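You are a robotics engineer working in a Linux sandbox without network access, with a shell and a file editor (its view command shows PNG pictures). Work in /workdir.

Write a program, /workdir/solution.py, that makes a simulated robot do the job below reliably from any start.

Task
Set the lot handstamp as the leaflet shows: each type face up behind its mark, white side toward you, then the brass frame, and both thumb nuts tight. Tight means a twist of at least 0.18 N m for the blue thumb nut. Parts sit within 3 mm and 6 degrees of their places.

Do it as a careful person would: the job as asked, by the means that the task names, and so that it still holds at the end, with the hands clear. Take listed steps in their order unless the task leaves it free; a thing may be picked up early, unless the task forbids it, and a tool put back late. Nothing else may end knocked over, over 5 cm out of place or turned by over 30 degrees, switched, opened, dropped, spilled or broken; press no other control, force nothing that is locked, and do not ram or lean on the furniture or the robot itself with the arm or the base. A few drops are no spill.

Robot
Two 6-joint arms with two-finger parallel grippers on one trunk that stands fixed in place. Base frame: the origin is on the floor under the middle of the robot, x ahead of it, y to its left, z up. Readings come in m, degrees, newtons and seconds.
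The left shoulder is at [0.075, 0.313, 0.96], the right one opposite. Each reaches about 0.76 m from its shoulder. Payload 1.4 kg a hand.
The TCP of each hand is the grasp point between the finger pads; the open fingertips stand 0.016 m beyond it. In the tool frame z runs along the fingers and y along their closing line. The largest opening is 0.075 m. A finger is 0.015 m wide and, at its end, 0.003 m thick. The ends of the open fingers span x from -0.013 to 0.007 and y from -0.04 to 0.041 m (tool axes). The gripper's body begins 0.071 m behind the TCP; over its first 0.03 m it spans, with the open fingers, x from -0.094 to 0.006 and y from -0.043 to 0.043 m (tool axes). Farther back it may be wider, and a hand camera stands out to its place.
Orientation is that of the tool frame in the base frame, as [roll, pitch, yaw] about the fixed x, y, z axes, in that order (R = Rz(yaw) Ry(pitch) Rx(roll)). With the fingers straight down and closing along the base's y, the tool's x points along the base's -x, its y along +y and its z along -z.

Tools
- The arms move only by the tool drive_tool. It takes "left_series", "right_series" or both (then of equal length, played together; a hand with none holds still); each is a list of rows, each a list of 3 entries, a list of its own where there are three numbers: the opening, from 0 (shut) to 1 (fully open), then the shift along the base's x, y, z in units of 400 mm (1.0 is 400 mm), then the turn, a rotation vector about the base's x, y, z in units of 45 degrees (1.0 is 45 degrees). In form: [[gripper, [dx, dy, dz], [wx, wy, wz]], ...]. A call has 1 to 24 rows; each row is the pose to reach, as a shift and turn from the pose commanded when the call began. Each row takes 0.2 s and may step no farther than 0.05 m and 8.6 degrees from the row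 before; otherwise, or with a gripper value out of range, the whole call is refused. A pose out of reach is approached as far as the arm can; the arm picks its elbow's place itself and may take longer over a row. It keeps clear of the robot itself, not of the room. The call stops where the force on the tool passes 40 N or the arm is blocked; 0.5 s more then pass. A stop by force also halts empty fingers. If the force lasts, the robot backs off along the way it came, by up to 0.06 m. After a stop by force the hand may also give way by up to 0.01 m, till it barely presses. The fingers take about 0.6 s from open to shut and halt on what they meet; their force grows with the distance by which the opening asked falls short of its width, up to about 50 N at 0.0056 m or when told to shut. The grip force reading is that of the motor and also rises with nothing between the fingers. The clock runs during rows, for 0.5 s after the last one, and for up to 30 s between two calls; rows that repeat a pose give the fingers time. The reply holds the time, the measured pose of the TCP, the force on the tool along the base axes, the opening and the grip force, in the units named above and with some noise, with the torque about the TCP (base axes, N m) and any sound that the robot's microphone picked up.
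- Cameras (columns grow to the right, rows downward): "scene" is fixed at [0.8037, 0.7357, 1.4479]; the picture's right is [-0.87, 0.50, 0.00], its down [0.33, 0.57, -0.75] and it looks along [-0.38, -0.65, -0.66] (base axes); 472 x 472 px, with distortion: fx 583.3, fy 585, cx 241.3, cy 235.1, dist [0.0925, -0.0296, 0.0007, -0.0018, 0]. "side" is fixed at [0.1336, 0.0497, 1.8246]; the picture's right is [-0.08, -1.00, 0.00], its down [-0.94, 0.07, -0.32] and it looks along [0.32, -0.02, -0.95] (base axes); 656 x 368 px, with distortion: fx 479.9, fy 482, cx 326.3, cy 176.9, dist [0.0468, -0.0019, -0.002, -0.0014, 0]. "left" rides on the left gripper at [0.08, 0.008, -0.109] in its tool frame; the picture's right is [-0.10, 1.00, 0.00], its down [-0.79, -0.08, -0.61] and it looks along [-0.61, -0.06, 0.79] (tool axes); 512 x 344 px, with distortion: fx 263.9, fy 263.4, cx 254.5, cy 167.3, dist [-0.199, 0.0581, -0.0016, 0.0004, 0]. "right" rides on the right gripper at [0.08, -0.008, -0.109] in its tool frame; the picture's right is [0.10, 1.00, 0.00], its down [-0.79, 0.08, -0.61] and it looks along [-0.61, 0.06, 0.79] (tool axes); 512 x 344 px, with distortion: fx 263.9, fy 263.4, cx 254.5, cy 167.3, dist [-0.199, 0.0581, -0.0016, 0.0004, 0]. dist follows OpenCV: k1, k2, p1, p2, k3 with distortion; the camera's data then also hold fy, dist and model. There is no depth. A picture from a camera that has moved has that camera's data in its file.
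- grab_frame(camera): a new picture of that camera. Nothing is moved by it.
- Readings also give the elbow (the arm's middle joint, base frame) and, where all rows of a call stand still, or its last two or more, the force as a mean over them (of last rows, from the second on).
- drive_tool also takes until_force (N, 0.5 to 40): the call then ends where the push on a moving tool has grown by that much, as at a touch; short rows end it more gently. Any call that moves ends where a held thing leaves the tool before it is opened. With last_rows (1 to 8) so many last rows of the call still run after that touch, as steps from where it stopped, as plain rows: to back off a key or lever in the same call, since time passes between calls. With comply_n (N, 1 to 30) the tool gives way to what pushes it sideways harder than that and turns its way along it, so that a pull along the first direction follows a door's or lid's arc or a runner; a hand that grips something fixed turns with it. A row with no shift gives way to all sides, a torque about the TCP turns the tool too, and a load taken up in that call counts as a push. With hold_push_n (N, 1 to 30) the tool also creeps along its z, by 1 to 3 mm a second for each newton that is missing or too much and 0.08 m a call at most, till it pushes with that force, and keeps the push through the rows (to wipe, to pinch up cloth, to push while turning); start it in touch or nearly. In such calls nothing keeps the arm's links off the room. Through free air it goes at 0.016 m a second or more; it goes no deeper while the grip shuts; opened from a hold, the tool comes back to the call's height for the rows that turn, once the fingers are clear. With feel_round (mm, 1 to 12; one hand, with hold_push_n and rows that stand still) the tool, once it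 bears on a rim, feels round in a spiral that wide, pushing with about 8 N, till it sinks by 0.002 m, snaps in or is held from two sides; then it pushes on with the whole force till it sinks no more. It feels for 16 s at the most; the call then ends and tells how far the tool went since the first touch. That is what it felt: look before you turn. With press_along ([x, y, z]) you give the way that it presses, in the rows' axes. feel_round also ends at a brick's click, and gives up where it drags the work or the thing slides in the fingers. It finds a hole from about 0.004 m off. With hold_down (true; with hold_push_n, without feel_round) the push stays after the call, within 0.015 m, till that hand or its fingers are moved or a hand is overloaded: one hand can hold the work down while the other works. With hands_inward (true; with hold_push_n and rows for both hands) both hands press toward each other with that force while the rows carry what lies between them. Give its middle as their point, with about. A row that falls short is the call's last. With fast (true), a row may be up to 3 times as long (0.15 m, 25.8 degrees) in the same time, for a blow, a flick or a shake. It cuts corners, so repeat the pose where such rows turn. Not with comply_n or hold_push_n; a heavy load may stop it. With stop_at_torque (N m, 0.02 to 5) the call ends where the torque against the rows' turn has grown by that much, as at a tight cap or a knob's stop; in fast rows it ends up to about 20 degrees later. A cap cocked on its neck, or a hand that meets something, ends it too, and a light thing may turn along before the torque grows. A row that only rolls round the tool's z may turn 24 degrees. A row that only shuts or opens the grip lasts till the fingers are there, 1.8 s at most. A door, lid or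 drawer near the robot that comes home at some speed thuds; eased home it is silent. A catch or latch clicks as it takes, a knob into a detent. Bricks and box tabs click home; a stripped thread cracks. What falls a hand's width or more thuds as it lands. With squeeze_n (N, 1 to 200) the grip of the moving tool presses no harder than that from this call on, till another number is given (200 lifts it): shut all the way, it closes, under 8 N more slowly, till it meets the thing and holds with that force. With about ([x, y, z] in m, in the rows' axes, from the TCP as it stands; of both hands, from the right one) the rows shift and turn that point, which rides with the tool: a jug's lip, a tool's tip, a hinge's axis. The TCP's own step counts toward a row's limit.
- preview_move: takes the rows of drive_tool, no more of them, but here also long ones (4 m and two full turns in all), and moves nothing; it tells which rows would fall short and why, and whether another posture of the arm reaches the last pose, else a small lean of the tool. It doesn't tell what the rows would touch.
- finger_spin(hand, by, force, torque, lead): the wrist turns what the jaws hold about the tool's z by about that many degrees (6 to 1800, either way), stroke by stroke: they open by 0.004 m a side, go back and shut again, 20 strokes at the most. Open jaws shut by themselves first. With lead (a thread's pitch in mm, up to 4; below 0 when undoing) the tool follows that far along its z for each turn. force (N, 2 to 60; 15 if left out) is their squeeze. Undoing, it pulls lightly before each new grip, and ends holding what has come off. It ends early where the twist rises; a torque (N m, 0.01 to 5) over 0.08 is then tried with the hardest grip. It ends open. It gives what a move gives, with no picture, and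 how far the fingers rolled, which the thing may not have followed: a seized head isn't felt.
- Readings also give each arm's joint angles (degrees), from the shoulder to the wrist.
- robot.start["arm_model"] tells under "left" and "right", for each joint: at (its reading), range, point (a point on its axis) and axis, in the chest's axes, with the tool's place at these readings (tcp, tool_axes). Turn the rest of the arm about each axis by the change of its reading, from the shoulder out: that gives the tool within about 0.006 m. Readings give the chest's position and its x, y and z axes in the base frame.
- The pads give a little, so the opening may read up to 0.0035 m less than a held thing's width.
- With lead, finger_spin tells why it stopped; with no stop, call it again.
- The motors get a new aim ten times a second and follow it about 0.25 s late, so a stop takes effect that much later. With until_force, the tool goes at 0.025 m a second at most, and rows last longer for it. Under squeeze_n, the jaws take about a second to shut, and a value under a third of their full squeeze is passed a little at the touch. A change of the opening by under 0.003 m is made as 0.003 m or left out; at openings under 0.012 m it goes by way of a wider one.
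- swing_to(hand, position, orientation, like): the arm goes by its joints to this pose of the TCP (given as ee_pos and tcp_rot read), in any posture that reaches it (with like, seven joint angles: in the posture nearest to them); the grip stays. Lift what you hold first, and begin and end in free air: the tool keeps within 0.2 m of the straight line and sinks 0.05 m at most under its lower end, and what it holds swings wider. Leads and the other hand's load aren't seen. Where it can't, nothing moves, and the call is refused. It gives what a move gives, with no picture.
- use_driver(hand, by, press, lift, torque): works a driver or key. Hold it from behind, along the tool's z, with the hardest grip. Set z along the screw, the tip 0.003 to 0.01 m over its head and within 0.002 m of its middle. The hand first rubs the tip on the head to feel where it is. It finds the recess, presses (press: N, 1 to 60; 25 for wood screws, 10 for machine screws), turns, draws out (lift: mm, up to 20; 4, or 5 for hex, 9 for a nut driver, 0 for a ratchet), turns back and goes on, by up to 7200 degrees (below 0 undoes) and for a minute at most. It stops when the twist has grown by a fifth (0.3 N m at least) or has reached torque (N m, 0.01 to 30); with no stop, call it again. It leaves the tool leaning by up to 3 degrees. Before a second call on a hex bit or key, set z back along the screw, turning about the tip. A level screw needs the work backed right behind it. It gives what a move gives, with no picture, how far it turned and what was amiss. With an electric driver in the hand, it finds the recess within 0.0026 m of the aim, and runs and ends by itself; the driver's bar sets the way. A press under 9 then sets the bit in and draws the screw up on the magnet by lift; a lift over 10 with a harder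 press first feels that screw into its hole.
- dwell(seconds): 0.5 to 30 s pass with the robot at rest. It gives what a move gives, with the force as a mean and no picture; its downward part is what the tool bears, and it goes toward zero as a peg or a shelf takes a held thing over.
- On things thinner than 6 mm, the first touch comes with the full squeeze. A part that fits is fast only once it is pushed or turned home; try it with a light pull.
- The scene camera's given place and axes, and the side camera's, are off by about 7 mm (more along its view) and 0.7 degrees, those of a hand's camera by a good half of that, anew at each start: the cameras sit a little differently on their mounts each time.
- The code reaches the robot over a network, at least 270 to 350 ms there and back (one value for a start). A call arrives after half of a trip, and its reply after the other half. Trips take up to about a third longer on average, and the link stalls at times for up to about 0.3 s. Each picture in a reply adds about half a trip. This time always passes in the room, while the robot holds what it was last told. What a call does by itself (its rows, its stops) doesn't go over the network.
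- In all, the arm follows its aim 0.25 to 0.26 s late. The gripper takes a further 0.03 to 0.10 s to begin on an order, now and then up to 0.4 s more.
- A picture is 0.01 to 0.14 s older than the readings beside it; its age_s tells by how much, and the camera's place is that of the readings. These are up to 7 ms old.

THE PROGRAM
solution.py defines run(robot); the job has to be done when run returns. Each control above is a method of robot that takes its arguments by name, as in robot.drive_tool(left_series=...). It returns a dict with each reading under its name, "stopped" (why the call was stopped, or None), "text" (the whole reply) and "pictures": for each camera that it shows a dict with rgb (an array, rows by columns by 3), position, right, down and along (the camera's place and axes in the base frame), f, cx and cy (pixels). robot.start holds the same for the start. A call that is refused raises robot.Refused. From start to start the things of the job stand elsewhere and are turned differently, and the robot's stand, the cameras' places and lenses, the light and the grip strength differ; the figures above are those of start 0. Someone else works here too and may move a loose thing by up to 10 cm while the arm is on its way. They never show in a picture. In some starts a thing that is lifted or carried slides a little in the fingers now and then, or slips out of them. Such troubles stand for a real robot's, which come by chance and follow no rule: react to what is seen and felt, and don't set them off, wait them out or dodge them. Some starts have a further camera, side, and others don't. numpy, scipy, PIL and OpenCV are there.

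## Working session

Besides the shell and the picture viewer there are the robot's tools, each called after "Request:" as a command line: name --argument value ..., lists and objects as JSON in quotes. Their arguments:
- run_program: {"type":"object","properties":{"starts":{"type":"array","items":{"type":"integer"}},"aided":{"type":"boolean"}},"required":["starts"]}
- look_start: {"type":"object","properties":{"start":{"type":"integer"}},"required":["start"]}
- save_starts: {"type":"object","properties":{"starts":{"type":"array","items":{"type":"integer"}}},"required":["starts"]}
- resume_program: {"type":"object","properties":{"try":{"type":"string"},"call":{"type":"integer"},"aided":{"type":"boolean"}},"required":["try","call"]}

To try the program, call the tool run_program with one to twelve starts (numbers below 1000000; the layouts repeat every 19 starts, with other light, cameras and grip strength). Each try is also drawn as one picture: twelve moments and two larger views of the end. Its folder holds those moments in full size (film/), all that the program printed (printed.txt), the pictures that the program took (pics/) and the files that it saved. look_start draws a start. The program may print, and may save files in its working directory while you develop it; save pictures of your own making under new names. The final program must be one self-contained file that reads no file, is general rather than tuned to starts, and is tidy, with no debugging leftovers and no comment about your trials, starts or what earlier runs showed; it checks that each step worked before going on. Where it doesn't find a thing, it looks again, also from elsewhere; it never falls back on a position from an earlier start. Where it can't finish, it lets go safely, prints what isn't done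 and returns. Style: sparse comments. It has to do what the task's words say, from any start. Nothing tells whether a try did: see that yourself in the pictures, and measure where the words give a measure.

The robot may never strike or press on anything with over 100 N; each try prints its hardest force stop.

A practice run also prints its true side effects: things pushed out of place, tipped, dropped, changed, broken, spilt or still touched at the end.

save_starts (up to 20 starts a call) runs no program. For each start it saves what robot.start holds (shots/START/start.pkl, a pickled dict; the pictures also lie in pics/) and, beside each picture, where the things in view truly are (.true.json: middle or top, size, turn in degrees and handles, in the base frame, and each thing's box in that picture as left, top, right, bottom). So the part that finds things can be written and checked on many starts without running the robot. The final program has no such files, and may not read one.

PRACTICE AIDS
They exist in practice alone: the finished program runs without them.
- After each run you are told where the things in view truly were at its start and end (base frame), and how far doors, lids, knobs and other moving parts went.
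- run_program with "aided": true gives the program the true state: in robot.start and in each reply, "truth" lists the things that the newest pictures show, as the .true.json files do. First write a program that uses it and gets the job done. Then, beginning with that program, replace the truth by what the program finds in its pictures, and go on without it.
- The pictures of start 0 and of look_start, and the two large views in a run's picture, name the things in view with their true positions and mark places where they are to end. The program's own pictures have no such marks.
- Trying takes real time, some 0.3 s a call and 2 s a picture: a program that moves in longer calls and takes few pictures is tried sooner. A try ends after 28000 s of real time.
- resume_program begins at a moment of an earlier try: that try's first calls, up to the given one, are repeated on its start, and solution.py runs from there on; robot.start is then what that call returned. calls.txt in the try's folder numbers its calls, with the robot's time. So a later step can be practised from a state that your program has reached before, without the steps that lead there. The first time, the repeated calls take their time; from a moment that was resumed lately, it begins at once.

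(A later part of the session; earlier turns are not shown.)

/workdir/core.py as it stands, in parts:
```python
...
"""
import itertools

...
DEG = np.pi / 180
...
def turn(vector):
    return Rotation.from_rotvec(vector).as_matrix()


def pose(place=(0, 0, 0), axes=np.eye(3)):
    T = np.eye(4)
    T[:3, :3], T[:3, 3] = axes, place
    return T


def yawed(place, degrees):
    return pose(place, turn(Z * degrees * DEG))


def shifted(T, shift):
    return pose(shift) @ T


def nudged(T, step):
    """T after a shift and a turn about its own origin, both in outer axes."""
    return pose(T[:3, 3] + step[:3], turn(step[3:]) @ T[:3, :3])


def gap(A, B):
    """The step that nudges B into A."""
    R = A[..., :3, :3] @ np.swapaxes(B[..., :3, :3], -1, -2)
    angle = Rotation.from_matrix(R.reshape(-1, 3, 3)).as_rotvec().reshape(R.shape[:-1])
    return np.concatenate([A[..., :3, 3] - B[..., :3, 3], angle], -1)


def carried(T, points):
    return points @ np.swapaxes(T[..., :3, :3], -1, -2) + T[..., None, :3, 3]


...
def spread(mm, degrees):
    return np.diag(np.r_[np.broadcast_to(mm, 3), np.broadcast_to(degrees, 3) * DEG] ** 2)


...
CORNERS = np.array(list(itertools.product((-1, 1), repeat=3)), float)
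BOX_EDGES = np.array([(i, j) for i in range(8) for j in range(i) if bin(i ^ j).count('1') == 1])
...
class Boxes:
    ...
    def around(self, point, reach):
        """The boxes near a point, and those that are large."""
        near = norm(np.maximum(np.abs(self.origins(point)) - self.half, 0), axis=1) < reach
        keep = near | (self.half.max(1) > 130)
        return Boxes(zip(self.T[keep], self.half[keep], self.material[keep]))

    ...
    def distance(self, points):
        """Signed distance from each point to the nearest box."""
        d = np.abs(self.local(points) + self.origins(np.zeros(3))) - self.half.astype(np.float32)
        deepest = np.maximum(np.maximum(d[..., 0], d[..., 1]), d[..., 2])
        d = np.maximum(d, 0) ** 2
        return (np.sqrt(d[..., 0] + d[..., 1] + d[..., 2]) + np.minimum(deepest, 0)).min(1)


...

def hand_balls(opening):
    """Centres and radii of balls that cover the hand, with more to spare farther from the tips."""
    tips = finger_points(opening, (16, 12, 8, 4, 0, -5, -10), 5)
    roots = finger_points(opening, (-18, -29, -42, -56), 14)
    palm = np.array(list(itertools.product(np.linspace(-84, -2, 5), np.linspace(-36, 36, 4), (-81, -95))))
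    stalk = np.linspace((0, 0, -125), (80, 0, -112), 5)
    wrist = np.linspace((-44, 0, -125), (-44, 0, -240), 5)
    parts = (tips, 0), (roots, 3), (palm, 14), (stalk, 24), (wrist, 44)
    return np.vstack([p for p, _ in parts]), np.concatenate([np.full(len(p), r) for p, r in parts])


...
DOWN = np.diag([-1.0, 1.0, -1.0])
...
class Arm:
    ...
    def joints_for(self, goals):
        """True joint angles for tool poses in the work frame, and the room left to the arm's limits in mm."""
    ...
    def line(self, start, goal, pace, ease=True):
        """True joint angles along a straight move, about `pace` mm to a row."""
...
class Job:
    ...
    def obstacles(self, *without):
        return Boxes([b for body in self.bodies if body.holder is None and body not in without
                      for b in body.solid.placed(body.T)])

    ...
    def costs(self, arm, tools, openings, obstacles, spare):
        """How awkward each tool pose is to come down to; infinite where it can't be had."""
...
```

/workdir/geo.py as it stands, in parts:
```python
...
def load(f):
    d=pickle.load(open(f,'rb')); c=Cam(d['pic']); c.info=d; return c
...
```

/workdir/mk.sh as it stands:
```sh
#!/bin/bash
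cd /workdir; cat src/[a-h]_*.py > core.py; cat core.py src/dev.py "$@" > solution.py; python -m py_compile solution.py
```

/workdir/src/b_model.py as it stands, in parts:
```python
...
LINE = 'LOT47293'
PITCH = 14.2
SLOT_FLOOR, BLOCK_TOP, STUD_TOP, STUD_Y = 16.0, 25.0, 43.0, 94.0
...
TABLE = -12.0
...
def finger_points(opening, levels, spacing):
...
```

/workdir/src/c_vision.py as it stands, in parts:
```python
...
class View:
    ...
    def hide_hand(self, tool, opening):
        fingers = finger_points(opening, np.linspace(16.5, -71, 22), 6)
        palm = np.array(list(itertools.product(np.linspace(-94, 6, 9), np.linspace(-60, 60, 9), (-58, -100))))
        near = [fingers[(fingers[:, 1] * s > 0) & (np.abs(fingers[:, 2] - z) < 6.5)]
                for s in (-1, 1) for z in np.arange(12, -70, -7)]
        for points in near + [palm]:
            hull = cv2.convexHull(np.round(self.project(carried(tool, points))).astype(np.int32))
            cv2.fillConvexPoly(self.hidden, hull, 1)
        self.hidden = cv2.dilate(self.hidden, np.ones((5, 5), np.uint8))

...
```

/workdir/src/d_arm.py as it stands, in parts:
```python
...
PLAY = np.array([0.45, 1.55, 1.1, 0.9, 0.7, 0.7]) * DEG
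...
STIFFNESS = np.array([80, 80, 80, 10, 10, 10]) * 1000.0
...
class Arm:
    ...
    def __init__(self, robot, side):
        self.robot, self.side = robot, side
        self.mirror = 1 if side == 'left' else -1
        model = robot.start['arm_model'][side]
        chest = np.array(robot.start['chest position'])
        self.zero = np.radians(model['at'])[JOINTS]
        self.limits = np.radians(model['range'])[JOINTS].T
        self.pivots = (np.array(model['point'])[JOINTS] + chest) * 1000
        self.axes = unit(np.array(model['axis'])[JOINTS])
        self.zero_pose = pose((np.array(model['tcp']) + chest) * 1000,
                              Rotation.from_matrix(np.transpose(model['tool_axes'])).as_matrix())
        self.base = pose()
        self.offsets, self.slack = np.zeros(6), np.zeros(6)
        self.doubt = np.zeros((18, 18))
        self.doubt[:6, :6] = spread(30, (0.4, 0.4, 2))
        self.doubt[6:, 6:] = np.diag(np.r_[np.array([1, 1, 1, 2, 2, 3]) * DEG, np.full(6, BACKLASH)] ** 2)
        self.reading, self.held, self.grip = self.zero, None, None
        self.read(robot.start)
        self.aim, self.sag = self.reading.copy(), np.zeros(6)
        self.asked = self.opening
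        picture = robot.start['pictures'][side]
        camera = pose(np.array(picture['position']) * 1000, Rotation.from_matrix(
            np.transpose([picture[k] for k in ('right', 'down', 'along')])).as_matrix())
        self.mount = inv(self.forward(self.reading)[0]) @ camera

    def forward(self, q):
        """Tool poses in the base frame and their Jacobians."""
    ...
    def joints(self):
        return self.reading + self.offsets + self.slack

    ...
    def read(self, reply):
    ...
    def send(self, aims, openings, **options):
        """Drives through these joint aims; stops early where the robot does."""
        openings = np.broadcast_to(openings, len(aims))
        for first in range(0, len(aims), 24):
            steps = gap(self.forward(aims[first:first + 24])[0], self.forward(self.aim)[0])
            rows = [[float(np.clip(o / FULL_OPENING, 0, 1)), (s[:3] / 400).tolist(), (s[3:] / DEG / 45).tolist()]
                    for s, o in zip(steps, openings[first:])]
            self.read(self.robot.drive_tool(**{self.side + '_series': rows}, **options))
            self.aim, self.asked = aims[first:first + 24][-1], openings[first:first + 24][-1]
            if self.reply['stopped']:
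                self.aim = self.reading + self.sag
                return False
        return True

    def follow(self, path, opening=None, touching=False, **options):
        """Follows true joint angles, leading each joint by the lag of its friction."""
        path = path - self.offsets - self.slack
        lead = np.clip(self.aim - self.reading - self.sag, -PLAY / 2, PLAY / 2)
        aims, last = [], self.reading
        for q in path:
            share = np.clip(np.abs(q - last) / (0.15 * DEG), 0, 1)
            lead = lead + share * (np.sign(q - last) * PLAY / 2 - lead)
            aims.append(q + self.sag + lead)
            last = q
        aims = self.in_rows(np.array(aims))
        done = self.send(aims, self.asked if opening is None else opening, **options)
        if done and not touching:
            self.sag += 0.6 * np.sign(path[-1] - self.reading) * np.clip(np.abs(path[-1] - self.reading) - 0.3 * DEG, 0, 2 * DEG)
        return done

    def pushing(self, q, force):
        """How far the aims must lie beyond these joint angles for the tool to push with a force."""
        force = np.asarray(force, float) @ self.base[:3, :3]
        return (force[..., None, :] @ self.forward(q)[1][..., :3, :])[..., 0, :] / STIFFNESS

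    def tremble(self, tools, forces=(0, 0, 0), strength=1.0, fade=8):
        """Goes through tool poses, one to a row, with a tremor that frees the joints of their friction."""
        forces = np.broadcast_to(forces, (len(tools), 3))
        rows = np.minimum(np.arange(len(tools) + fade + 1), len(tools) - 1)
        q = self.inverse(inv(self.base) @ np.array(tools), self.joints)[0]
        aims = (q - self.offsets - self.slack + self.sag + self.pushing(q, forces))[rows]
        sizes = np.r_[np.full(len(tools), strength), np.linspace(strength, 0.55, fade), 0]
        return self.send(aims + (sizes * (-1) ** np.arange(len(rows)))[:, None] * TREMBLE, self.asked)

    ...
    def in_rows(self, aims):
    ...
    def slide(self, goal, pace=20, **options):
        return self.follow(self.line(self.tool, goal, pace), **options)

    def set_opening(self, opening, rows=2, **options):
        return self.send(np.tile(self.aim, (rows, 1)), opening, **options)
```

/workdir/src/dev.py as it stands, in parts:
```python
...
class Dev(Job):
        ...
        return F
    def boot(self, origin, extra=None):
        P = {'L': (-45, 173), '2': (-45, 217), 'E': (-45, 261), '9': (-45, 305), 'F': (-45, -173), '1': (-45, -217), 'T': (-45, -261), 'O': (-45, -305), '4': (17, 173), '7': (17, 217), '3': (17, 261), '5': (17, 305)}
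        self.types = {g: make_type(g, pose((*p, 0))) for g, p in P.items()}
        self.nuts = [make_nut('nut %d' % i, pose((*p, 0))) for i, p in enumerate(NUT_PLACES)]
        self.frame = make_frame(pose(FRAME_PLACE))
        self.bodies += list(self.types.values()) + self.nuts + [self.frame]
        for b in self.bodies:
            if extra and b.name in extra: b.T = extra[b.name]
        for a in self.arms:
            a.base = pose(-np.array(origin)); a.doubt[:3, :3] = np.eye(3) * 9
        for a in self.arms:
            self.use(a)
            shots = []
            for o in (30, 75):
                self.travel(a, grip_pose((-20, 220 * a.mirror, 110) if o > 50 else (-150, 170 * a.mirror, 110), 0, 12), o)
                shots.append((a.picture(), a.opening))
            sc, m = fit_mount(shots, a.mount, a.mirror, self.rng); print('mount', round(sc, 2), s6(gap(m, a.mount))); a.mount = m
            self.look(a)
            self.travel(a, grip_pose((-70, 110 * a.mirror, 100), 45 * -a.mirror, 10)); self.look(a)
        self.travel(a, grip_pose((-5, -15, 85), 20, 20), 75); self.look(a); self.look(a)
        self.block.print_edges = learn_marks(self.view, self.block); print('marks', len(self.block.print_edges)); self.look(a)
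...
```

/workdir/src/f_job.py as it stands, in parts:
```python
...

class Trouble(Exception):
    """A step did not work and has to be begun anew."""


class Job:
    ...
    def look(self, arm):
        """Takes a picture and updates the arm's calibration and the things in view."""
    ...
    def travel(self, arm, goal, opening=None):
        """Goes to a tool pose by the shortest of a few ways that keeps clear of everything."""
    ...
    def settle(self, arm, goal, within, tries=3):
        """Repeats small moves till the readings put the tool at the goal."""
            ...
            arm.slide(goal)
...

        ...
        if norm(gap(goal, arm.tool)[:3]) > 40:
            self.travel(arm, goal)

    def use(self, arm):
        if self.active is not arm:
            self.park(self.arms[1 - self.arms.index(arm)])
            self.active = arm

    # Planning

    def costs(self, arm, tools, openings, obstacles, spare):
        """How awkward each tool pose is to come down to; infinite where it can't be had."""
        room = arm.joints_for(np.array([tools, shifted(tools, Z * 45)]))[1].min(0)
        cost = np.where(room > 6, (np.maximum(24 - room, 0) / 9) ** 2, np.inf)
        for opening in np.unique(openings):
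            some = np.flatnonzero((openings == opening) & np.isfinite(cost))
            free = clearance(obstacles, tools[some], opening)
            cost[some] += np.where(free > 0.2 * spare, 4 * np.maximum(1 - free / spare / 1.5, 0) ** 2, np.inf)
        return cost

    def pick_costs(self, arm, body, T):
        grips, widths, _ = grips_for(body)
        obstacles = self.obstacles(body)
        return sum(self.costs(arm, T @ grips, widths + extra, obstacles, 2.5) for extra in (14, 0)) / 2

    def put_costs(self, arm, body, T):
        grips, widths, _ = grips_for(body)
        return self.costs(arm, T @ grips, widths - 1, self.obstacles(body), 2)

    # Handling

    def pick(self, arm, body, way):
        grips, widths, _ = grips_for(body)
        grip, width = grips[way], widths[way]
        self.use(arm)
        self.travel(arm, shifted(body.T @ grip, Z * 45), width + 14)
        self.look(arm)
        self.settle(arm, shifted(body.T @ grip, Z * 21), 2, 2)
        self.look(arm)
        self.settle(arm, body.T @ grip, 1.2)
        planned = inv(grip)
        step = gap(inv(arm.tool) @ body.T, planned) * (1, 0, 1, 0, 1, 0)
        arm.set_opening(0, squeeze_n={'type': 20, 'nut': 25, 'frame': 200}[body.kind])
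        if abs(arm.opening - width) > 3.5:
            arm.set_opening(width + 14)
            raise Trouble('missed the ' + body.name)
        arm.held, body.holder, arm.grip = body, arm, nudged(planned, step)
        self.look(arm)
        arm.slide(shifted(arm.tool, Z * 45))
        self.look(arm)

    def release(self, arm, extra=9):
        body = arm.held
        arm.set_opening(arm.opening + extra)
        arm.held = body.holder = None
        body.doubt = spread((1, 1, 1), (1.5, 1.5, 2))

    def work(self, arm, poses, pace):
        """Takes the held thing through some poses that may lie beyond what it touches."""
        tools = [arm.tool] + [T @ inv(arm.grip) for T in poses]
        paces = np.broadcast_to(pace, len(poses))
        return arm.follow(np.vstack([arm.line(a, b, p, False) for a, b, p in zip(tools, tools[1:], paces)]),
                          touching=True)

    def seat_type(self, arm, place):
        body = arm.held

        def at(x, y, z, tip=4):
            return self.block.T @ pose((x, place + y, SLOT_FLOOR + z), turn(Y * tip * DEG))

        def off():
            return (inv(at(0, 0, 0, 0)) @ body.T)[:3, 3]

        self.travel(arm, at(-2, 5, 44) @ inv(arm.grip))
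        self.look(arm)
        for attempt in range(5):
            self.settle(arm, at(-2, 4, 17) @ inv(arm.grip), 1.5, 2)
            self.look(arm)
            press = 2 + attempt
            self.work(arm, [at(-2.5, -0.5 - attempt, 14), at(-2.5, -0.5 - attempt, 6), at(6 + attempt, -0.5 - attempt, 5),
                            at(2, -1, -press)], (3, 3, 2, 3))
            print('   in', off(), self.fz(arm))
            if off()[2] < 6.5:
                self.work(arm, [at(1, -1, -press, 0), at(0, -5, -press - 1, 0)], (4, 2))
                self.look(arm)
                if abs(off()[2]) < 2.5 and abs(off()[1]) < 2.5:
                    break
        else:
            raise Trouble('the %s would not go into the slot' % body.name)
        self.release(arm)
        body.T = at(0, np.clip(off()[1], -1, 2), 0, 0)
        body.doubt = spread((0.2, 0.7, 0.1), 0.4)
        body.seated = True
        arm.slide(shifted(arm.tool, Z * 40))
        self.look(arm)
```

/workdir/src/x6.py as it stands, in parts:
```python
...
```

```bash
cd /workdir && cut -c1-125 runs/024_start10/printed.txt | head -18; ls runs/024_start10; python - <<'EOF'
import pickle
L,P=pickle.load(open('runs/024_start10/log.pkl','rb'))
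print(P[5][2]['text'])
print(list(P[5][2].keys()))
EOF
```

```text
50 [0.1 0.4 -0.3 | 0.0 0.1 0.0] F[-0.5, -0.1, 0.0] M[-0.02, -0.06, -0.02] o25.5 f54  ['right_mean force: [-0.55, -0.45, 0.33]
46 [0.4 0.6 -0.3 | -0.1 0.2 1.6] F[0.6, 0.0, 0.5] M[-0.09, -0.07, 0.13] o25.5 f54  ['right_mean force: [0.3, 0.39, 1.57]']
42 [0.5 0.3 -0.4 | -0.1 0.3 1.9] F[-0.3, -0.4, 1.3] M[-0.1, -0.12, 0.18] o25.5 f55  ['right_mean force: [-0.29, 0.02, 1.12]']
38 [0.8 0.4 -0.3 | 0.2 0.4 1.4] F[-0.3, 0.0, 1.5] M[-0.11, -0.11, 0.1] o24.8 f54  ['right_mean force: [-0.44, -0.34, 1.53]']
34 [0.6 0.5 -0.3 | 0.4 0.3 1.1] F[-0.6, -0.5, 2.3] M[-0.04, -0.14, 0.03] o24.5 f54  ['right_mean force: [-0.36, -0.32, 2.22]'
30 [0.5 0.4 -0.2 | 0.1 0.3 1.8] F[0.6, 0.0, 2.0] M[-0.05, -0.09, 0.18] o24.1 f54  ['right_mean force: [-0.23, -0.17, 1.68]']
26 [0.3 0.5 -0.2 | -0.1 0.2 2.0] F[0.2, -0.4, 0.0] M[-0.02, -0.1, 0.14] o24.1 f54  ['right_mean force: [-0.12, -0.35, 0.58]']
22 [0.4 0.1 -0.4 | -0.2 0.2 2.4] F[-0.2, -1.1, -0.2] M[-0.06, -0.03, 0.28] o24.1 f54  ['right_mean force: [-0.6, -0.34, 0.11]
18 [0.1 0.1 -0.4 | -0.3 0.0 4.3] F[-0.3, -0.9, 0.4] M[0.02, 0.02, 0.55] o24.1 f54  ['right_mean force: [0.3, -1.26, 0.81]']
14 [0.2 0.1 -0.4 | -0.5 -0.2 5.8] F[1.0, -2.0, 0.6] M[0.25, -0.04, 0.89] o24.1 f54  ['right_mean force: [1.2, -1.16, 0.04]']
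10 [-0.2 -0.2 -0.3 | -0.4 -0.3 5.3] F[0.7, -1.2, 0.1] M[-0.13, 0.07, 0.84] o24.8 f54  ['right_mean force: [-0.03, -1.31, 0.62
6 [-1.2 -0.4 -0.3 | -0.4 -0.3 4.8] F[1.2, -1.0, 0.1] M[-0.15, 0.05, 0.68] o25.2 f54  ['right_mean force: [0.15, -1.3, -0.01]'
2 [-1.7 -0.3 -0.2 | -0.3 0.2 4.3] F[0.7, -0.7, -0.1] M[-0.07, 0.02, 0.62] o25.8 f54  ['right_mean force: [-0.35, -1.36, -0.08
-2 [-1.6 0.6 -0.2 | -0.1 0.0 3.4] F[-0.1, -1.4, -0.3] M[0.05, 0.05, 0.51] o25.8 f54  ['right_mean force: [-0.04, -0.58, -0.02
-6 [-0.8 0.5 -0.2 | 0.0 0.0 2.7] F[-0.2, -0.2, 0.1] M[-0.01, -0.01, 0.39] o25.8 f54  ['right_mean force: [-0.16, -1.43, -0.13
-10 [0.1 0.4 0.1 | 0.1 -0.1 2.0] F[-0.3, -1.1, -0.8] M[-0.09, 0.03, 0.27] o25.5 f54  ['right_mean force: [0.18, -0.97, -0.22]
   nut [-0.1 0.4 -9.9 | 0.2 -0.1 -12.6] (np.int64(72), np.float64(1.0)) [-0.1 -0.2 -0.1 | 0.0 -0.0 0.1]
50 [0.2 0.0 -0.1 | 0.1 -0.1 -0.3] F[-0.2, -0.6, -1.0] M[0.02, 0.0, 0.0] o25.8 f54  ['right_mean force: [0.22, 0.22, -0.67]']
calls.txt
film
film.png
k023.jpg
k023.pkl
k024.jpg
k024.pkl
log.pkl
pics
printed.txt
solution.py
clock: 376.1
left_ee_pos: [0.2347, 0.4779, 0.9523]
left_tcp_rot: [179.5, 1.8, -177.9]
left_contact_force: [-0.2, -0.9, 0.4]
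left_mean force: [-0.1, -0.01, 0.21]
left_wrist_torque: [0.02, 0.0, 0.0]
left_opening: 0.0751
left_finger_force: 0.0
left_joint angles: [-39.8, 1.1, 0.0, 109.5, 67.6, 89.3, -37.6]
left_elbow: [0.0789, 0.316, 1.224]
right_ee_pos: [0.4231, -0.0908, 0.778]
right_tcp_rot: [177.1, 26.9, -148.3]
right_contact_force: [-0.6, -0.5, 2.3]
right_mean force: [-0.36, -0.32, 2.22]
right_wrist_torque: [-0.04, -0.14, 0.03]
right_opening: 0.0245
right_finger_force: 54.0
right_joint angles: [28.6, 32.9, 0.0, 113.0, 7.4, 85.7, -2.8]
right_elbow: [0.2042, -0.2221, 1.1822]
right joints allow a turn about the tool's z of: [120.0, -120.0]
chest position: [-0.0003, -0.0001, 0.9597]
chest axes: [[1.0, 0.0, 0.0001], [0.0, 1.0, 0.0], [-0.0001, 0.0, 1.0]]
['stopped', 'text', 'clock', 'left_ee_pos', 'left_tcp_rot', 'left_contact_force', 'left_mean force', 'left_wrist_torque', 'left_opening', 'left_finger_force', 'left_joint angles', 'left_elbow', 'right_ee_pos', 'right_tcp_rot', 'right_contact_force', 'right_mean force', 'right_wrist_torque', 'right_opening', 'right_finger_force', 'right_joint angles', 'right_elbow', "right joints allow a turn about the tool's z of", 'chest position', 'chest axes']
```

```bash
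cd /workdir && python - <<'EOF'
import re
s=open('src/d_arm.py').read()
s=s.replace("""        self.aim, self.sag = self.reading.copy(), np.zeros(6)
""","""        self.aim, self.sag, self.burden = self.reading.copy(), np.zeros(6), 0
""")
s=s.replace("""                self.aim = self.reading + self.sag
""","""                self.aim = self.reading + self.bias(self.reading)
""")
s=s.replace("""        lead = np.clip(self.aim - self.reading - self.sag, -PLAY / 2, PLAY / 2)""","""        lead = np.clip(self.aim - self.reading - self.bias(self.reading), -PLAY / 2, PLAY / 2)""")
s=s.replace("""            aims.append(q + self.sag + lead)
            last = q
        aims = self.in_rows(np.array(aims))""","""            aims.append(q + lead)
            last = q
        aims = self.in_rows(np.array(aims) + self.bias(path))""")
s=s.replace('''    def pushing(self, q, force):
        """How far the aims must lie beyond these joint angles for the tool to push with a force."""
        force = np.asarray(force, float) @ self.base[:3, :3]
        return (force[..., None, :] @ self.forward(q)[1][..., :3, :])[..., 0, :] / STIFFNESS
''','''    def bias(self, q, force=(0, 0, 0)):
        """How far the aims must lie beyond these joint angles to bear the load and push with a force."""
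        force = (np.asarray(force, float) + Z * self.burden) @ self.base[:3, :3]
        return self.sag + (force[..., None, :] @ self.forward(q)[1][..., :3, :])[..., 0, :] / STIFFNESS
''')
s=s.replace("self.sag + self.pushing(q, forces))[rows]","self.bias(q, forces))[rows]")
open('src/d_arm.py','w').write(s)
s=open('src/c_vision.py').read()
s=s.replace("(-58, -100)","(-64, -100)")
open('src/c_vision.py','w').write(s)
EOF
python - <<'EOF'
import json
d=json.load(open('/workdir/shots/0/pics/'+[f for f in __import__('os').listdir('/workdir/shots/0/pics') if 'side' in f and 'true' in f][0]))
print(str(d)[:1800])
EOF
```

```text
{'time_s': 0.0, 'things': [{'name': 'figure nine type', 'centre': [0.483, 0.405, 0.74], 'size': [0.014, 0.024, 0.036], 'yaw': -90.0, 'tilt': 0, 'foot_top_z': [0.722, 0.758], 'box': [156, 191, 166, 204]}, {'name': 'figure two type', 'centre': [0.483, 0.317, 0.74], 'size': [0.014, 0.024, 0.036], 'yaw': -90.0, 'tilt': 0, 'foot_top_z': [0.722, 0.758], 'box': [194, 188, 203, 201]}, {'name': 'letter l type', 'centre': [0.483, 0.273, 0.74], 'size': [0.014, 0.024, 0.036], 'yaw': -90.0, 'tilt': 0, 'foot_top_z': [0.722, 0.757], 'box': [213, 187, 223, 199]}, {'name': 'figure three type', 'centre': [0.545, 0.361, 0.74], 'size': [0.014, 0.024, 0.036], 'yaw': -90.0, 'tilt': 0, 'foot_top_z': [0.722, 0.758], 'box': [175, 164, 185, 178]}, {'name': 'figure seven type', 'centre': [0.545, 0.317, 0.74], 'size': [0.014, 0.024, 0.036], 'yaw': -90.0, 'tilt': 0, 'foot_top_z': [0.722, 0.757], 'box': [194, 164, 203, 176]}, {'name': 'figure four type', 'centre': [0.545, 0.273, 0.74], 'size': [0.014, 0.024, 0.036], 'yaw': -90.0, 'tilt': 0, 'foot_top_z': [0.722, 0.757], 'box': [213, 162, 222, 174]}, {'name': 'letter t type', 'centre': [0.483, -0.161, 0.74], 'size': [0.014, 0.024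, 0.036], 'yaw': -90.0, 'tilt': 0, 'foot_top_z': [0.722, 0.757], 'box': [395, 173, 404, 185]}, {'name': 'letter o type', 'centre': [0.483, -0.205, 0.74], 'size': [0.014, 0.024, 0.036], 'yaw': -90.0, 'tilt': 0, 'foot_top_z': [0.722, 0.758], 'box': [413, 171, 422, 183]}, {'name': 'brass clamp frame', 'centre': [0.643, -0.113, 0.738], 'size': [0.221, 0.04, 0.008], 'yaw': -90.0, 'tilt': 0, 'foot_top_z': [0.734, 0.742], 'box': [328, 107, 418, 130]}, {'name': 'blue thumb nut', 'centre': [0.553, -0.095, 0.728], 'size': [0.027, 0.027, 0.013], 'yaw': -90.0, 'tilt': 0, 'foot_top_z': [0.722, 0.735], 'box': [363, 148, 375, 160]}, {'name'
```

```bash
cd /workdir && cat > src/e_plan.py <<'EOF'
# ---------------------------------------------------------------- planning

def grip_pose(tip, yaw, tilt, lean=0):
    """The tool with the middle of its fingertips at `tip`, tilted about its closing line."""
    R = turn(Y * -lean * DEG) @ turn(Z * yaw * DEG) @ turn(Y * -tilt * DEG) @ DOWN
    return pose(np.asarray(tip, float) - 16 * R[:, 2], R)


def nut_grip(yaw, tilt):
    return grip_pose(turn(Z * yaw * DEG) @ (4 * np.tan(tilt * DEG), 0, 3.5 + 0.06 * abs(tilt)), yaw, tilt)


@functools.cache
def grips_for(kind):
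    """Ways to hold a thing: tool poses in its frame, its widths between the pads, and their costs."""
    ways = []
    if kind == 'type':
        for yaw in (0, 90, 180, -90):
            along, width = turn(Z * yaw * DEG) @ X, 16 if yaw % 180 else 13.6
            for tilt, off in itertools.product(range(-50, 51, 10), (-4, -2, 0, 2, 4)):
                tip = along * (off + 6 * np.tan(tilt * DEG)) + Z * (20.5 + 0.04 * abs(tilt))
                ways.append((grip_pose(tip, yaw, tilt), width, (tilt / 22) ** 2 + (off / 4) ** 2))
            for tilt, side in itertools.product(range(50, 131, 10), (-1, 1)):
                ways.append((grip_pose(side * along + 21 * Z, yaw, side * tilt), width, 9))
    elif kind == 'nut':
        for yaw, tilt in itertools.product(range(0, 360, 30), range(-40, 41, 10)):
            ways.append((nut_grip(yaw, tilt), 26, (tilt / 22) ** 2))
    else:
        for yaw, tilt, lean in itertools.product((90, -90), range(-30, 31, 10), range(-24, 25, 4)):
            tip = Z * (2.5 - 20 * np.sin(abs(lean) * DEG) * 0)
            ways.append((grip_pose(tip, yaw, tilt, lean), 40 * np.cos(lean * DEG) + 8 * np.sin(abs(lean) * DEG),
                         (tilt / 22) ** 2 + abs(lean) / 3))
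    return tuple(np.array(column) for column in zip(*ways))


def clearance(obstacles, tools, opening, load=None):
    """Least distance between the obstacles and the hand, with what it carries, at each tool pose."""
    centres, radii = hand_balls(round(opening))
    if load is not None:
        centres, radii = np.vstack([centres, load]), np.r_[radii, np.zeros(len(load))]
    least = []
    for T in tools:
        near = obstacles.around(T[:3, 3], 60 if load is None else 60 + np.ptp(load, axis=0).max() / 2)
        least.append((near.distance(carried(T, centres)) - radii).min())
    return np.array(least)


def outline_points(body):
    """Points along the edges of a body, in its own frame."""
    ends = carried(body.solid.T, body.solid.half[:, None] * CORNERS)[:, BOX_EDGES].reshape(-1, 2, 3)
    points = np.vstack([np.linspace(a, b, int(norm(b - a) / 10) + 2) for a, b in ends])
    return points[np.unique(np.round(points / 4), axis=0, return_index=True)[1]]


def reach_costs(arm, tools):
    """How near the arm's limits each tool pose lies; infinite where it can't be come down to."""
    cost = np.full(tools.shape[:-2], np.inf)
    downward = tools[..., 2, 2] < -0.6
    room = arm.joints_for(np.array([tools[downward], shifted(tools[downward], Z * 45)]))[1].min(0)
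    cost[downward] = np.where(room > 6, (np.maximum(24 - room, 0) / 9) ** 2, np.inf)
    return cost


def room_cost(obstacles, tool, openings, spare):
    """How tightly the hand fits at a tool pose with these openings; infinite where it doesn't."""
    free = np.array([clearance(obstacles, [tool], opening)[0] for opening in openings])
    return np.inf if free.min() < 0.2 * spare else 4 * np.mean(np.maximum(1 - free / spare / 1.5, 0) ** 2)
EOF
sed -i 's/^import itertools/import functools\nimport itertools/' src/a_geom.py
sed -i 's/^def hand_balls/@functools.cache\ndef hand_balls/' src/b_model.py
cat > tmp/fake.py <<'EOF'
import sys,pickle,json,glob,time; sys.path.insert(0,'/workdir')
import numpy as np
exec(open('/workdir/core.py').read()+open('/workdir/src/dev.py').read())
ORG={0:(528,100),1:(528,-100),2:(428,-50),3:(528,100),4:(428,-50),5:(428,-100),6:(428,-100),7:(428,-100),8:(478,50),9:(428,-50),10:(428,0),11:(528,-100),12:(528,0),13:(528,50),14:(528,50),15:(478,0),16:(528,100),17:(478,50),18:(478,50)}
class Fake:
    Refused=Exception
    def __init__(s,n): s.start=pickle.load(open(f'/workdir/shots/{n}/start.pkl','rb'))
def job(n):
    j=Dev(Fake(n)); j.furnish((*ORG[n%19],722)); return j
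EOF
python - <<'EOF'
s=open('/workdir/src/dev.py').read()
s=s.replace("""    def boot(self, origin, extra=None):
        P =""","""    def furnish(self, origin, extra=None):
        P =""")
s=s.replace("""a.doubt[:3, :3] = np.eye(3) * 9
        for a in self.arms:
""","""a.doubt[:3, :3] = np.eye(3) * 9
    def boot(self, origin, extra=None):
        self.furnish(origin, extra)
        for a in self.arms:
""")
open('/workdir/src/dev.py','w').write(s)
EOF
./mk.sh src/x6.py
cat > tmp/pl1.py <<'EOF'
exec(open('/workdir/tmp/fake.py').read())
# frame: which grips reach
for n in (0,1,12,15,5,10):
    j=job(n); b=j.frame; G,W,C=grips_for('frame'); ob=j.obstacles(b)
    par=list(itertools.product((90, -90), range(-30, 31, 10), range(-24, 25, 4)))
    print('layout',n,ORG[n])
    for nm,T in (('rails',b.T),('block',pose((0,0,25)))):
      for a in j.arms:
        rc=reach_costs(a,T@G); room=a.joints_for(np.array([T@G,shifted(T@G,Z*45)]))[1].min(0)
        idx=[k for k in np.argsort(rc+C)[:5] if np.isfinite(rc[k])]
        print('  ',nm,a.side,[(par[k],int(room[k]),round(clearance(ob,[T@G[k]],W[k]+14)[0],1)) for k in idx])
EOF
python tmp/pl1.py
```

```text
layout 0 (528, 100)
   rails left []
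   rails right [((-90, -10, 20), 24, np.float64(3.3)), ((-90, 0, 20), 16, np.float64(4.3)), ((-90, -20, 20), 27, np.float64(2.3)), ((90, 20, 20), 18, np.float64(2.4)), ((-90, -20, 16), 11, np.float64(4.0))]
   block left [((90, 0, 0), 28, np.float64(4.0)), ((90, -10, 0), 38, np.float64(3.4)), ((-90, 10, 0), 18, np.float64(3.4)), ((90, 10, 0), 17, np.float64(3.4)), ((-90, 20, 0), 35, np.float64(3.1))]
   block right [((90, 30, 16), 25, np.float64(1.5)), ((90, 30, 12), 12, np.float64(2.3)), ((90, 30, 20), 38, np.float64(-0.2)), ((90, 20, 24), 23, np.float64(-0.7)), ((90, 20, 20), 11, np.float64(0.4))]
layout 1 (528, -100)
   rails left []
   rails right [((90, 0, 16), 18, np.float64(6.2)), ((90, 10, 16), 19, np.float64(5.2)), ((-90, 10, 16), 19, np.float64(0.5)), ((-90, 0, 16), 16, np.float64(6.2)), ((-90, 20, 16), 19, np.float64(-19.3))]
   block left [((-90, 30, 16), 25, np.float64(1.5)), ((-90, 30, 12), 12, np.float64(2.3)), ((-90, 30, 20), 38, np.float64(-0.2)), ((-90, 20, 24), 24, np.float64(-0.7)), ((-90, 20, 20), 11, np.float64(0.4))]
   block right [((-90, 0, 0), 28, np.float64(4.0)), ((-90, -10, 0), 38, np.float64(3.4)), ((90, 10, 0), 18, np.float64(3.4)), ((-90, 10, 0), 17, np.float64(3.4)), ((90, 20, 0), 35, np.float64(3.1))]
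layout 12 (528, 0)
   rails left []
   rails right [((-90, 0, 16), 17, np.float64(6.2)), ((-90, -10, 16), 17, np.float64(5.1)), ((90, 20, 16), 18, np.float64(4.2)), ((-90, 0, 20), 34, np.float64(4.3)), ((90, 0, 20), 19, np.float64(4.3))]
   block left [((-90, 30, 0), 18, np.float64(3.0)), ((90, -20, 0), 11, np.float64(3.0)), ((90, -30, 0), 15, np.float64(3.0)), ((-90, 30, 4), 34, np.float64(2.7)), ((-90, 20, 8), 27, np.float64(2.9))]
   block right [((90, 30, 0), 18, np.float64(3.0)), ((-90, -20, 0), 11, np.float64(3.0)), ((-90, -30, 0), 15, np.float64(3.0)), ((90, 30, 4), 34, np.float64(2.7)), ((90, 20, 8), 27, np.float64(2.9))]
layout 15 (478, 0)
   rails left []
   rails right [((-90, -10, 4), 16, np.float64(11.3)), ((-90, 0, 8), 31, np.float64(10.3)), ((-90, 0, 4), 13, np.float64(12.4)), ((90, 10, 8), 25, np.float64(9.3)), ((-90, -10, 8), 33, np.float64(9.2))]
   block left [((-90, 20, 0), 39, np.float64(3.1)), ((-90, 10, 4), 28, np.float64(2.9)), ((-90, 10, 0), 13, np.float64(3.4)), ((-90, 30, 0), 63, np.float64(3.0)), ((-90, 20, 4), 54, np.float64(2.8))]
   block right [((90, 20, 0), 39, np.float64(3.1)), ((90, 10, 4), 28, np.float64(2.9)), ((90, 10, 0), 13, np.float64(3.4)), ((90, 30, 0), 63, np.float64(3.0)), ((90, 20, -4), 24, np.float64(2.8))]
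layout 5 (428, -100)
   rails left []
   rails right [((90, 0, 0), 45, np.float64(14.5)), ((-90, 0, 0), 43, np.float64(14.5)), ((90, 10, 0), 45, np.float64(13.5)), ((90, -10, 0), 42, np.float64(-5.4)), ((-90, 10, 0), 45, np.float64(-4.0))]
   block left [((-90, 20, 0), 18, np.float64(3.1)), ((-90, 30, 0), 50, np.float64(3.0)), ((-90, 20, 4), 30, np.float64(2.8)), ((-90, 30, -4), 37, np.float64(2.7)), ((-90, 30, 4), 62, np.float64(2.7))]
   block right [((90, 0, 0), 84, np.float64(4.0)), ((90, -10, 0), 61, np.float64(3.4)), ((90, 10, 0), 106, np.float64(3.4)), ((-90, -10, 0), 26, np.float64(3.4)), ((90, 20, 0), 127, np.float64(3.1))]
layout 10 (428, 0)
   rails left []
   rails right [((90, 0, 0), 29, np.float64(14.5)), ((-90, 0, 0), 44, np.float64(14.5)), ((-90, -10, 0), 48, np.float64(13.4)), ((90, 10, 0), 38, np.float64(13.5)), ((-90, 10, 0), 38, np.float64(-4.0))]
   block left [((-90, 0, 0), 23, np.float64(4.0)), ((-90, 10, 0), 52, np.float64(3.4)), ((-90, 20, 0), 80, np.float64(3.1)), ((-90, 0, 4), 36, np.float64(3.0)), ((-90, 10, -4), 38, np.float64(2.9))]
   block right [((90, 0, 0), 23, np.float64(4.0)), ((90, 10, 0), 52, np.float64(3.4)), ((90, 20, 0), 79, np.float64(3.1)), ((90, 0, 4), 36, np.float64(3.0)), ((90, 10, 4), 65, np.float64(2.9))]
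```

```bash
cd /workdir && python - <<'EOF'
s=open('src/e_plan.py').read()
a=s.index('@functools.cache'); b=s.index('def clearance')
s=s[:a]+'''class Grip:
    """A way to hold a thing: the tool in its frame, also as it is set down, its width and a cost."""

    def __init__(self, tool, width, cost, down=None):
        self.tool, self.width, self.cost = tool, width, cost
        self.down = tool if down is None else down


@functools.cache
def grips_for(kind):
    grips = []
    if kind == 'type':
        for yaw in (0, 90, 180, -90):
            along, width = turn(Z * yaw * DEG) @ X, 16 if yaw % 180 else 13.6
            for tilt, off in itertools.product(range(-50, 51, 10), (-4, -2, 0, 2, 4)):
                tip = along * (off + 6 * np.tan(tilt * DEG)) + Z * (20.5 + 0.04 * abs(tilt))
                grips.append(Grip(grip_pose(tip, yaw, tilt), width, (tilt / 22) ** 2 + (off / 4) ** 2))
            # A type that lies is held askew and rights itself the last bit as it is set down.
            for tilt, side in itertools.product(range(45, 136, 5), (-1, 1)):
                tool = grip_pose(side * 0.5 * along + 21 * Z, yaw, side * tilt)
                tipped = pose(2.2 * Z, turn(np.cross(Z, along) * side * 13 * DEG))
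                grips.append(Grip(tool, width, 9, tipped @ tool))
    elif kind == 'nut':
        for yaw, tilt in itertools.product(range(0, 360, 30), range(-40, 41, 10)):
            grips.append(Grip(nut_grip(yaw, tilt), 26, (tilt / 22) ** 2))
    else:
        # Far away the frame is only reached with the hand leaning across it.
        for yaw, tilt, lean in itertools.product((90, -90), range(-30, 31, 10), (0, 6, 10, 13, 16, 19)):
            low = 2.5 + 0.05 * abs(tilt)
            tool = grip_pose(Z * (low - 20 * np.sin(lean * DEG)), yaw, tilt, lean)
            grips.append(Grip(tool, 40, (tilt / 22) ** 2 + lean / 3, grip_pose(Z * low, yaw, tilt)))
    return grips


'''+s[b:]
open('src/e_plan.py','w').write(s)
s=open('src/b_model.py').read()
s=s.replace('PITCH = 14.2','PITCH = 14.05')
open('src/b_model.py','w').write(s)

s=open('src/f_job.py').read()
a=s.index('    # Planning'); b=s.index('    def release')
s=s[:a]+'''    # Planning

    def options(self, body, T, seating, most=10):
        """The cheapest ways to take a thing from a pose or to seat it there: (cost, arm, grip)."""
        grips = [g for g in grips_for(body.kind) if not seating or g.down is g.tool or g.width == 40 and g.cost < 2
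                 and np.allclose(g.down, g.tool)]
        if seating and body.kind == 'type':
            grips = [g for g in grips if g.width == 16]
        obstacles, options = self.obstacles(body), []
        tools = T @ np.array([g.tool for g in grips])
        for arm in self.arms:
            costs, ways = reach_costs(arm, tools) + [g.cost for g in grips], []
            for k in np.argsort(costs):
                if np.isinf(costs[k]) or len(ways) >= most and costs[k] > sorted(w[0] for w in ways)[most - 1]:
                    break
                ways.append((costs[k] + self.room_cost(obstacles, tools[k], grips[k], seating), arm, grips[k]))
            options += sorted((w for w in ways if np.isfinite(w[0])), key=lambda w: w[0])[:most]
        return options

    @staticmethod
    def room_cost(obstacles, tool, grip, seating=False):
        if seating:
            return room_cost(obstacles, tool, [grip.width - 1], 2)
        return room_cost(obstacles, tool, [grip.width, grip.width + 14], 2.5)

    def spots(self, body):
        """Free places where a thing can be set down, to be taken anew."""
        if body.kind == 'frame':
            spots = [yawed((x, y, TABLE), a) for x in (-125, -110) for y in range(-200, 201, 40) for a in (-10, 0, 10)]
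        else:
            spots = [yawed((x, y, z), a) for x, z in ((-112, TABLE), (-56, 0)) for y in range(-120, 121, 40)
                     for a in range(0, 360 if body.kind == 'type' else 30, 30)]
        obstacles, outline = self.obstacles(body), outline_points(body)
        outline = outline[outline[:, 2] < 2] + 12 * Z
        return np.array([T for T in spots if obstacles.distance(carried(T, outline)).min() > 9])

    def plan(self, body, goal):
        """The cost and the first move of the best way to a goal: arm, grip, and a spot if it goes by one."""
        obstacles = self.obstacles(body)
        takes, seats = self.options(body, body.T, False), self.options(body, goal, True, 40)
        best = np.inf, None, None, None
        for cost, arm, grip in seats:
            if cost < min(best[0], 12):
                tool = body.T @ grip.tool
                cost += reach_costs(arm, tool[None])[0] + self.room_cost(obstacles, tool, grip)
                best = min(best, (cost, arm, grip, None), key=lambda b: b[0])
        seats = sorted(seats, key=lambda w: w[0])[:10]
        if not seats or not takes or best[0] < RELAY_COST + seats[0][0]:
            return best
        spots = self.spots(body)
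        there = np.array([cost + reach_costs(arm, spots @ grip.down) for cost, arm, grip in takes])
        back = np.array([cost + reach_costs(arm, spots @ grip.tool) for cost, arm, grip in seats])
        totals = RELAY_COST + there[:, None] + back + np.abs(spots[:, 1, 3]) / 200 + (spots[:, 2, 3] < 0) / 2
        room = functools.cache(lambda grip, spot, down: self.room_cost(
            obstacles, spots[spot] @ (grip.down if down else grip.tool), grip))
        for i, k, spot in zip(*np.unravel_index(np.argsort(totals, None)[:3000], totals.shape)):
            if totals[i, k, spot] >= best[0] - 1:
                break
            cost = totals[i, k, spot] + room(takes[i][2], spot, True) + room(seats[k][2], spot, False)
            best = min(best, (cost, *takes[i][1:], spots[spot]), key=lambda b: b[0])
        return best

    # Handling

    def pick(self, arm, body, grip):
        self.use(arm)
        self.travel(arm, shifted(body.T @ grip.tool, Z * 45), grip.width + 14)
        self.look(arm)
        self.settle(arm, shifted(body.T @ grip.tool, Z * 21), 2, 2)
        self.look(arm)
        self.settle(arm, body.T @ grip.tool, 1.2)
        planned = inv(grip.tool)
        step = gap(inv(arm.tool) @ body.T, planned) * (1, 0, 1, 0, 1, 0)
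        arm.set_opening(0, squeeze_n={'type': 20, 'nut': 25, 'frame': 200}[body.kind])
        if abs(arm.opening - grip.width) > 3.5:
            arm.set_opening(grip.width + 14)
            raise Trouble('missed the ' + body.name)
        arm.held, body.holder, arm.grip = body, arm, nudged(planned, step)
        self.look(arm)
        arm.burden = WEIGHTS[body.kind]
        arm.slide(shifted(arm.tool, Z * 45))
        self.look(arm)

    def put(self, arm, grip, spot):
        body = arm.held
        tool = spot @ grip.down
        self.travel(arm, shifted(tool, Z * 35))
        self.look(arm)
        lowest = np.vstack([carried(arm.grip, outline_points(body)), finger_points(arm.opening, [17], 5)])
        tool = shifted(tool, Z * (spot[2, 3] - carried(tool, lowest)[:, 2].min()))
        arm.slide(shifted(tool, Z * 5))
        arm.slide(shifted(tool, -Z), 3, touching=True)
        self.release(arm, 14)
        body.T = nudged(spot, gap(body.T, spot) * (1, 1, 0, 0, 0, 1))
        body.doubt = spread((2, 2, 0.3), (0.5, 0.5, 3))
        arm.slide(shifted(arm.tool, Z * 45))
        self.look(arm)

'''+s[b:]
s=s.replace('''        body = arm.held
        arm.set_opening(arm.opening + extra)
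''','''        body = arm.held
        if arm.burden:
            arm.aim, arm.burden = arm.aim, 0
            arm.follow(arm.joints[None], touching=True)
        arm.set_opening(arm.opening + extra)
''').replace("arm.aim, arm.burden = arm.aim, 0\n            arm.follow(arm.joints[None], touching=True)","arm.unload()")
s=s.replace('''class Trouble(Exception):''','''RELAY_COST = 6
WEIGHTS = {'type': 0, 'nut': 0, 'frame': 4.4}


class Trouble(Exception):''')
open('src/f_job.py','w').write(s)
s=open('src/d_arm.py').read()
s=s.replace('''    def tremble(self''','''    def unload(self):
        """Leaves the weight of the held thing to what it rests on."""
        aim = self.aim - self.bias(self.reading)
        self.burden = 0
        self.send(np.linspace(self.aim, aim + self.sag, 5)[1:], self.asked)

    def tremble(self''')
open('src/d_arm.py','w').write(s)
EOF
./mk.sh src/x6.py
cat > tmp/pl2.py <<'EOF'
exec(open('/workdir/tmp/fake.py').read())
def gs(g):
    R=g.tool[:3,:3]; yaw=np.degrees(np.arctan2(-R[0,1],R[1,1])); return 'y%d t%d'%(round(yaw),round(np.degrees(np.arcsin(R[2,0]))*-1))
for n in map(int,sys.argv[1:]):
  print('layout',n,ORG[n])
  for d in (1,-1):
    j=job(n); out=[]; t=time.time(); tot=0
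    for i,g in enumerate(LINE[::d]):
        b=j.types[g]; goal=pose((0,d*(-49.8+i*PITCH),SLOT_FLOOR))
        c,a,gr,spot=j.plan(b,goal); tot+=c
        out.append('%s %.0f'%(g,c)+('' if a is None else ' %s %s'%(a.side[0],gs(gr)))+('' if spot is None else ' R(%d,%d)'%tuple(spot[:2,3])))
        b.T=goal
    print('  d',d,'%.0f'%tot,' | '.join(out),'%.1fs'%(time.time()-t))
  out=[]
  for b,goal in ((j.frame,pose((0,0,25))),(j.nuts[0],pose((0,94,39))),(j.nuts[1],pose((0,-94,39)))):
        c,a,gr,spot=j.plan(b,goal); b.T=goal
        out.append('%s %.0f'%(b.name,c)+('' if a is None else ' %s %s c%.1f'%(a.side[0],gs(gr),gr.cost))+('' if spot is None else ' R(%d,%d)'%tuple(spot[:2,3])))
  print('   ',' | '.join(out))
EOF
(python tmp/pl2.py 0 1 12 13 > tmp/o1.txt 2>&1 &  python tmp/pl2.py 10 5 2 8 15 > tmp/o2.txt 2>&1; wait; cat tmp/o1.txt tmp/o2.txt)
```

```text
layout 0 (528, 100)
  d 1 15 L 0 l y90 t-10 | O 7 r y0 t0 R(-56,-80) | T 7 r y0 t0 R(-56,-80) | 4 0 l y90 t0 | 7 0 l y90 t0 | 2 0 l y90 t0 | 9 0 l y90 t0 | 3 0 l y90 t0 4.4s
  d -1 23 3 0 l y90 t0 | 9 1 l y-90 t10 | 2 1 l y-90 t10 | 7 1 l y-90 t10 | 4 2 l y-90 t20 | T 8 r y90 t0 R(-56,-80) | O 7 r y90 t40 | L 3 l y-90 t20 3.1s
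    brass frame inf | nut 0 4 l y-30 t40 c3.3 | nut 1 2 r y0 t30 c1.9
layout 1 (528, -100)
  d 1 44 L 2 r y90 t30 | O 1 r y90 t10 | T 1 r y90 t10 | 4 8 l y90 t-10 R(-112,40) | 7 9 l y90 t0 R(-56,120) | 2 7 r y90 t40 | 9 7 l y-90 t40 | 3 10 l y90 t0 R(-56,120) 5.3s
  d -1 39 3 7 l y90 t10 R(-56,120) | 9 7 l y0 t0 R(-56,80) | 2 6 r y90 t40 | 7 7 l y90 t0 R(-112,40) | 4 7 l y90 t-10 R(-112,40) | T 0 r y-90 t0 | O 0 r y-90 t0 | L 4 r y90 t30 6.9s
    brass frame 14 r y90 t0 c5.3 R(-125,0) | nut 0 2 r y30 t20 c0.8 | nut 1 0 r y90 t0 c0.0
layout 12 (528, 0)
  d 1 26 L 4 l y-90 t40 | O 4 r y90 t30 | T 4 r y90 t30 | 4 5 l y90 t-20 | 7 4 l y90 t-10 | 2 2 l y90 t-10 | 9 1 l y90 t-10 | 3 2 l y90 t0 2.1s
  d -1 31 3 2 l y90 t0 | 9 4 l y-90 t30 | 2 4 l y-90 t30 | 7 5 l y-90 t30 | 4 6 l y-90 t30 | T 2 r y-90 t-10 | O 1 r y-90 t-10 | L 8 l y-90 t40 3.3s
    brass frame 20 r y-90 t0 c5.3 R(-125,-80) | nut 0 4 r y60 t40 c3.3 | nut 1 0 r y-90 t0 c0.0
layout 13 (528, 50)
  d 1 19 L 3 l y-90 t30 | O 7 r y90 t30 | T 7 r y90 t40 | 4 1 l y90 t-10 | 7 1 l y90 t-10 | 2 0 l y90 t0 | 9 0 l y90 t0 | 3 0 l y90 t0 1.9s
  d -1 26 3 0 l y90 t0 | 9 2 l y-90 t20 | 2 2 l y-90 t20 | 7 3 l y-90 t20 | 4 4 l y-90 t30 | T 6 r y90 t40 | O 5 r y-90 t-20 | L 5 l y-90 t30 1.7s
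    brass frame 20 r y-90 t0 c5.3 R(-125,-120) | nut 0 7 r y30 t40 c3.3 | nut 1 1 r y-90 t-10 c0.2
layout 10 (428, 0)
  d 1 28 L 1 l y-90 t10 | O 0 r y90 t0 | T 0 r y90 t0 | 4 4 l y-90 t30 | 7 7 l y90 t0 R(-56,0) | 2 4 l y-90 t30 | 9 4 l y90 t-30 | 3 7 l y90 t0 R(-56,0) 4.3s
  d -1 11 3 0 l y-90 t0 | 9 0 l y-90 t0 | 2 0 l y-90 t0 | 7 0 l y-90 t0 | 4 1 l y-90 t10 | T 4 r y90 t30 | O 4 r y-90 t-30 | L 1 l y-90 t10 1.8s
    brass frame 0 r y90 t0 c0.0 | nut 0 1 r y30 t20 c0.8 | nut 1 0 r y0 t0 c0.0
layout 5 (428, -100)
  d 1 20 L 0 r y90 t10 | O 0 r y90 t0 | T 0 r y90 t0 | 4 2 r y90 t20 | 7 4 r y90 t30 | 2 2 r y90 t20 | 9 4 l y-90 t30 | 3 7 r y90 t40 3.7s
  d -1 18 3 3 r y90 t40 | 9 2 l y-90 t20 | 2 2 l y-90 t20 | 7 3 l y-90 t20 | 4 4 l y-90 t30 | T 0 r y-90 t0 | O 0 r y-90 t0 | L 4 r y90 t30 2.5s
    brass frame 0 r y90 t0 c0.0 | nut 0 0 r y90 t0 c0.0 | nut 1 0 r y0 t0 c0.0
layout 2 (428, -50)
  d 1 27 L 1 r y90 t20 | O 0 r y90 t0 | T 0 r y90 t0 | 4 4 r y90 t30 | 7 7 r y90 t40 | 2 4 r y90 t30 | 9 4 l y-90 t30 | 3 6 l y-90 t0 R(-56,0) 4.8s
  d -1 10 3 0 l y-90 t0 | 9 1 l y-90 t10 | 2 1 l y-90 t10 | 7 1 l y-90 t10 | 4 2 l y-90 t20 | T 2 r y-90 t-10 | O 1 r y-90 t-10 | L 3 l y-90 t20 1.8s
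    brass frame 0 r y90 t0 c0.0 | nut 0 0 r y-60 t0 c0.0 | nut 1 0 r y0 t0 c0.0
layout 8 (478, 50)
  d 1 10 L 1 l y-90 t20 | O 2 r y90 t20 | T 2 r y90 t20 | 4 2 l y90 t-10 | 7 1 l y90 t-10 | 2 1 l y90 t-10 | 9 1 l y90 t-10 | 3 0 l y90 t0 1.9s
  d -1 12 3 0 l y-90 t0 | 9 0 l y-90 t0 | 2 0 l y-90 t0 | 7 1 l y-90 t10 | 4 1 l y-90 t10 | T 4 r y90 t30 | O 4 r y90 t30 | L 2 l y-90 t20 1.8s
    brass frame 12 r y-90 t-10 c2.2 R(-125,-120) | nut 0 4 l y-30 t40 c3.3 | nut 1 0 r y120 t0 c0.0
layout 15 (478, 0)
  d 1 27 L 2 l y-90 t30 | O 1 r y90 t10 | T 1 r y90 t10 | 4 4 l y-90 t30 | 7 8 l y90 t0 R(-56,0) | 2 4 l y90 t-20 | 9 2 l y90 t-20 | 3 5 l y90 t0 2.9s
  d -1 16 3 1 l y-90 t0 | 9 1 l y-90 t10 | 2 1 l y-90 t10 | 7 2 l y-90 t10 | 4 2 l y-90 t20 | T 4 r y-90 t-20 | O 2 r y-90 t-20 | L 4 l y-90 t30 1.9s
    brass frame 12 r y-90 t0 c2.0 R(-125,-80) | nut 0 2 r y60 t30 c1.9 | nut 1 0 r y90 t0 c0.0
```

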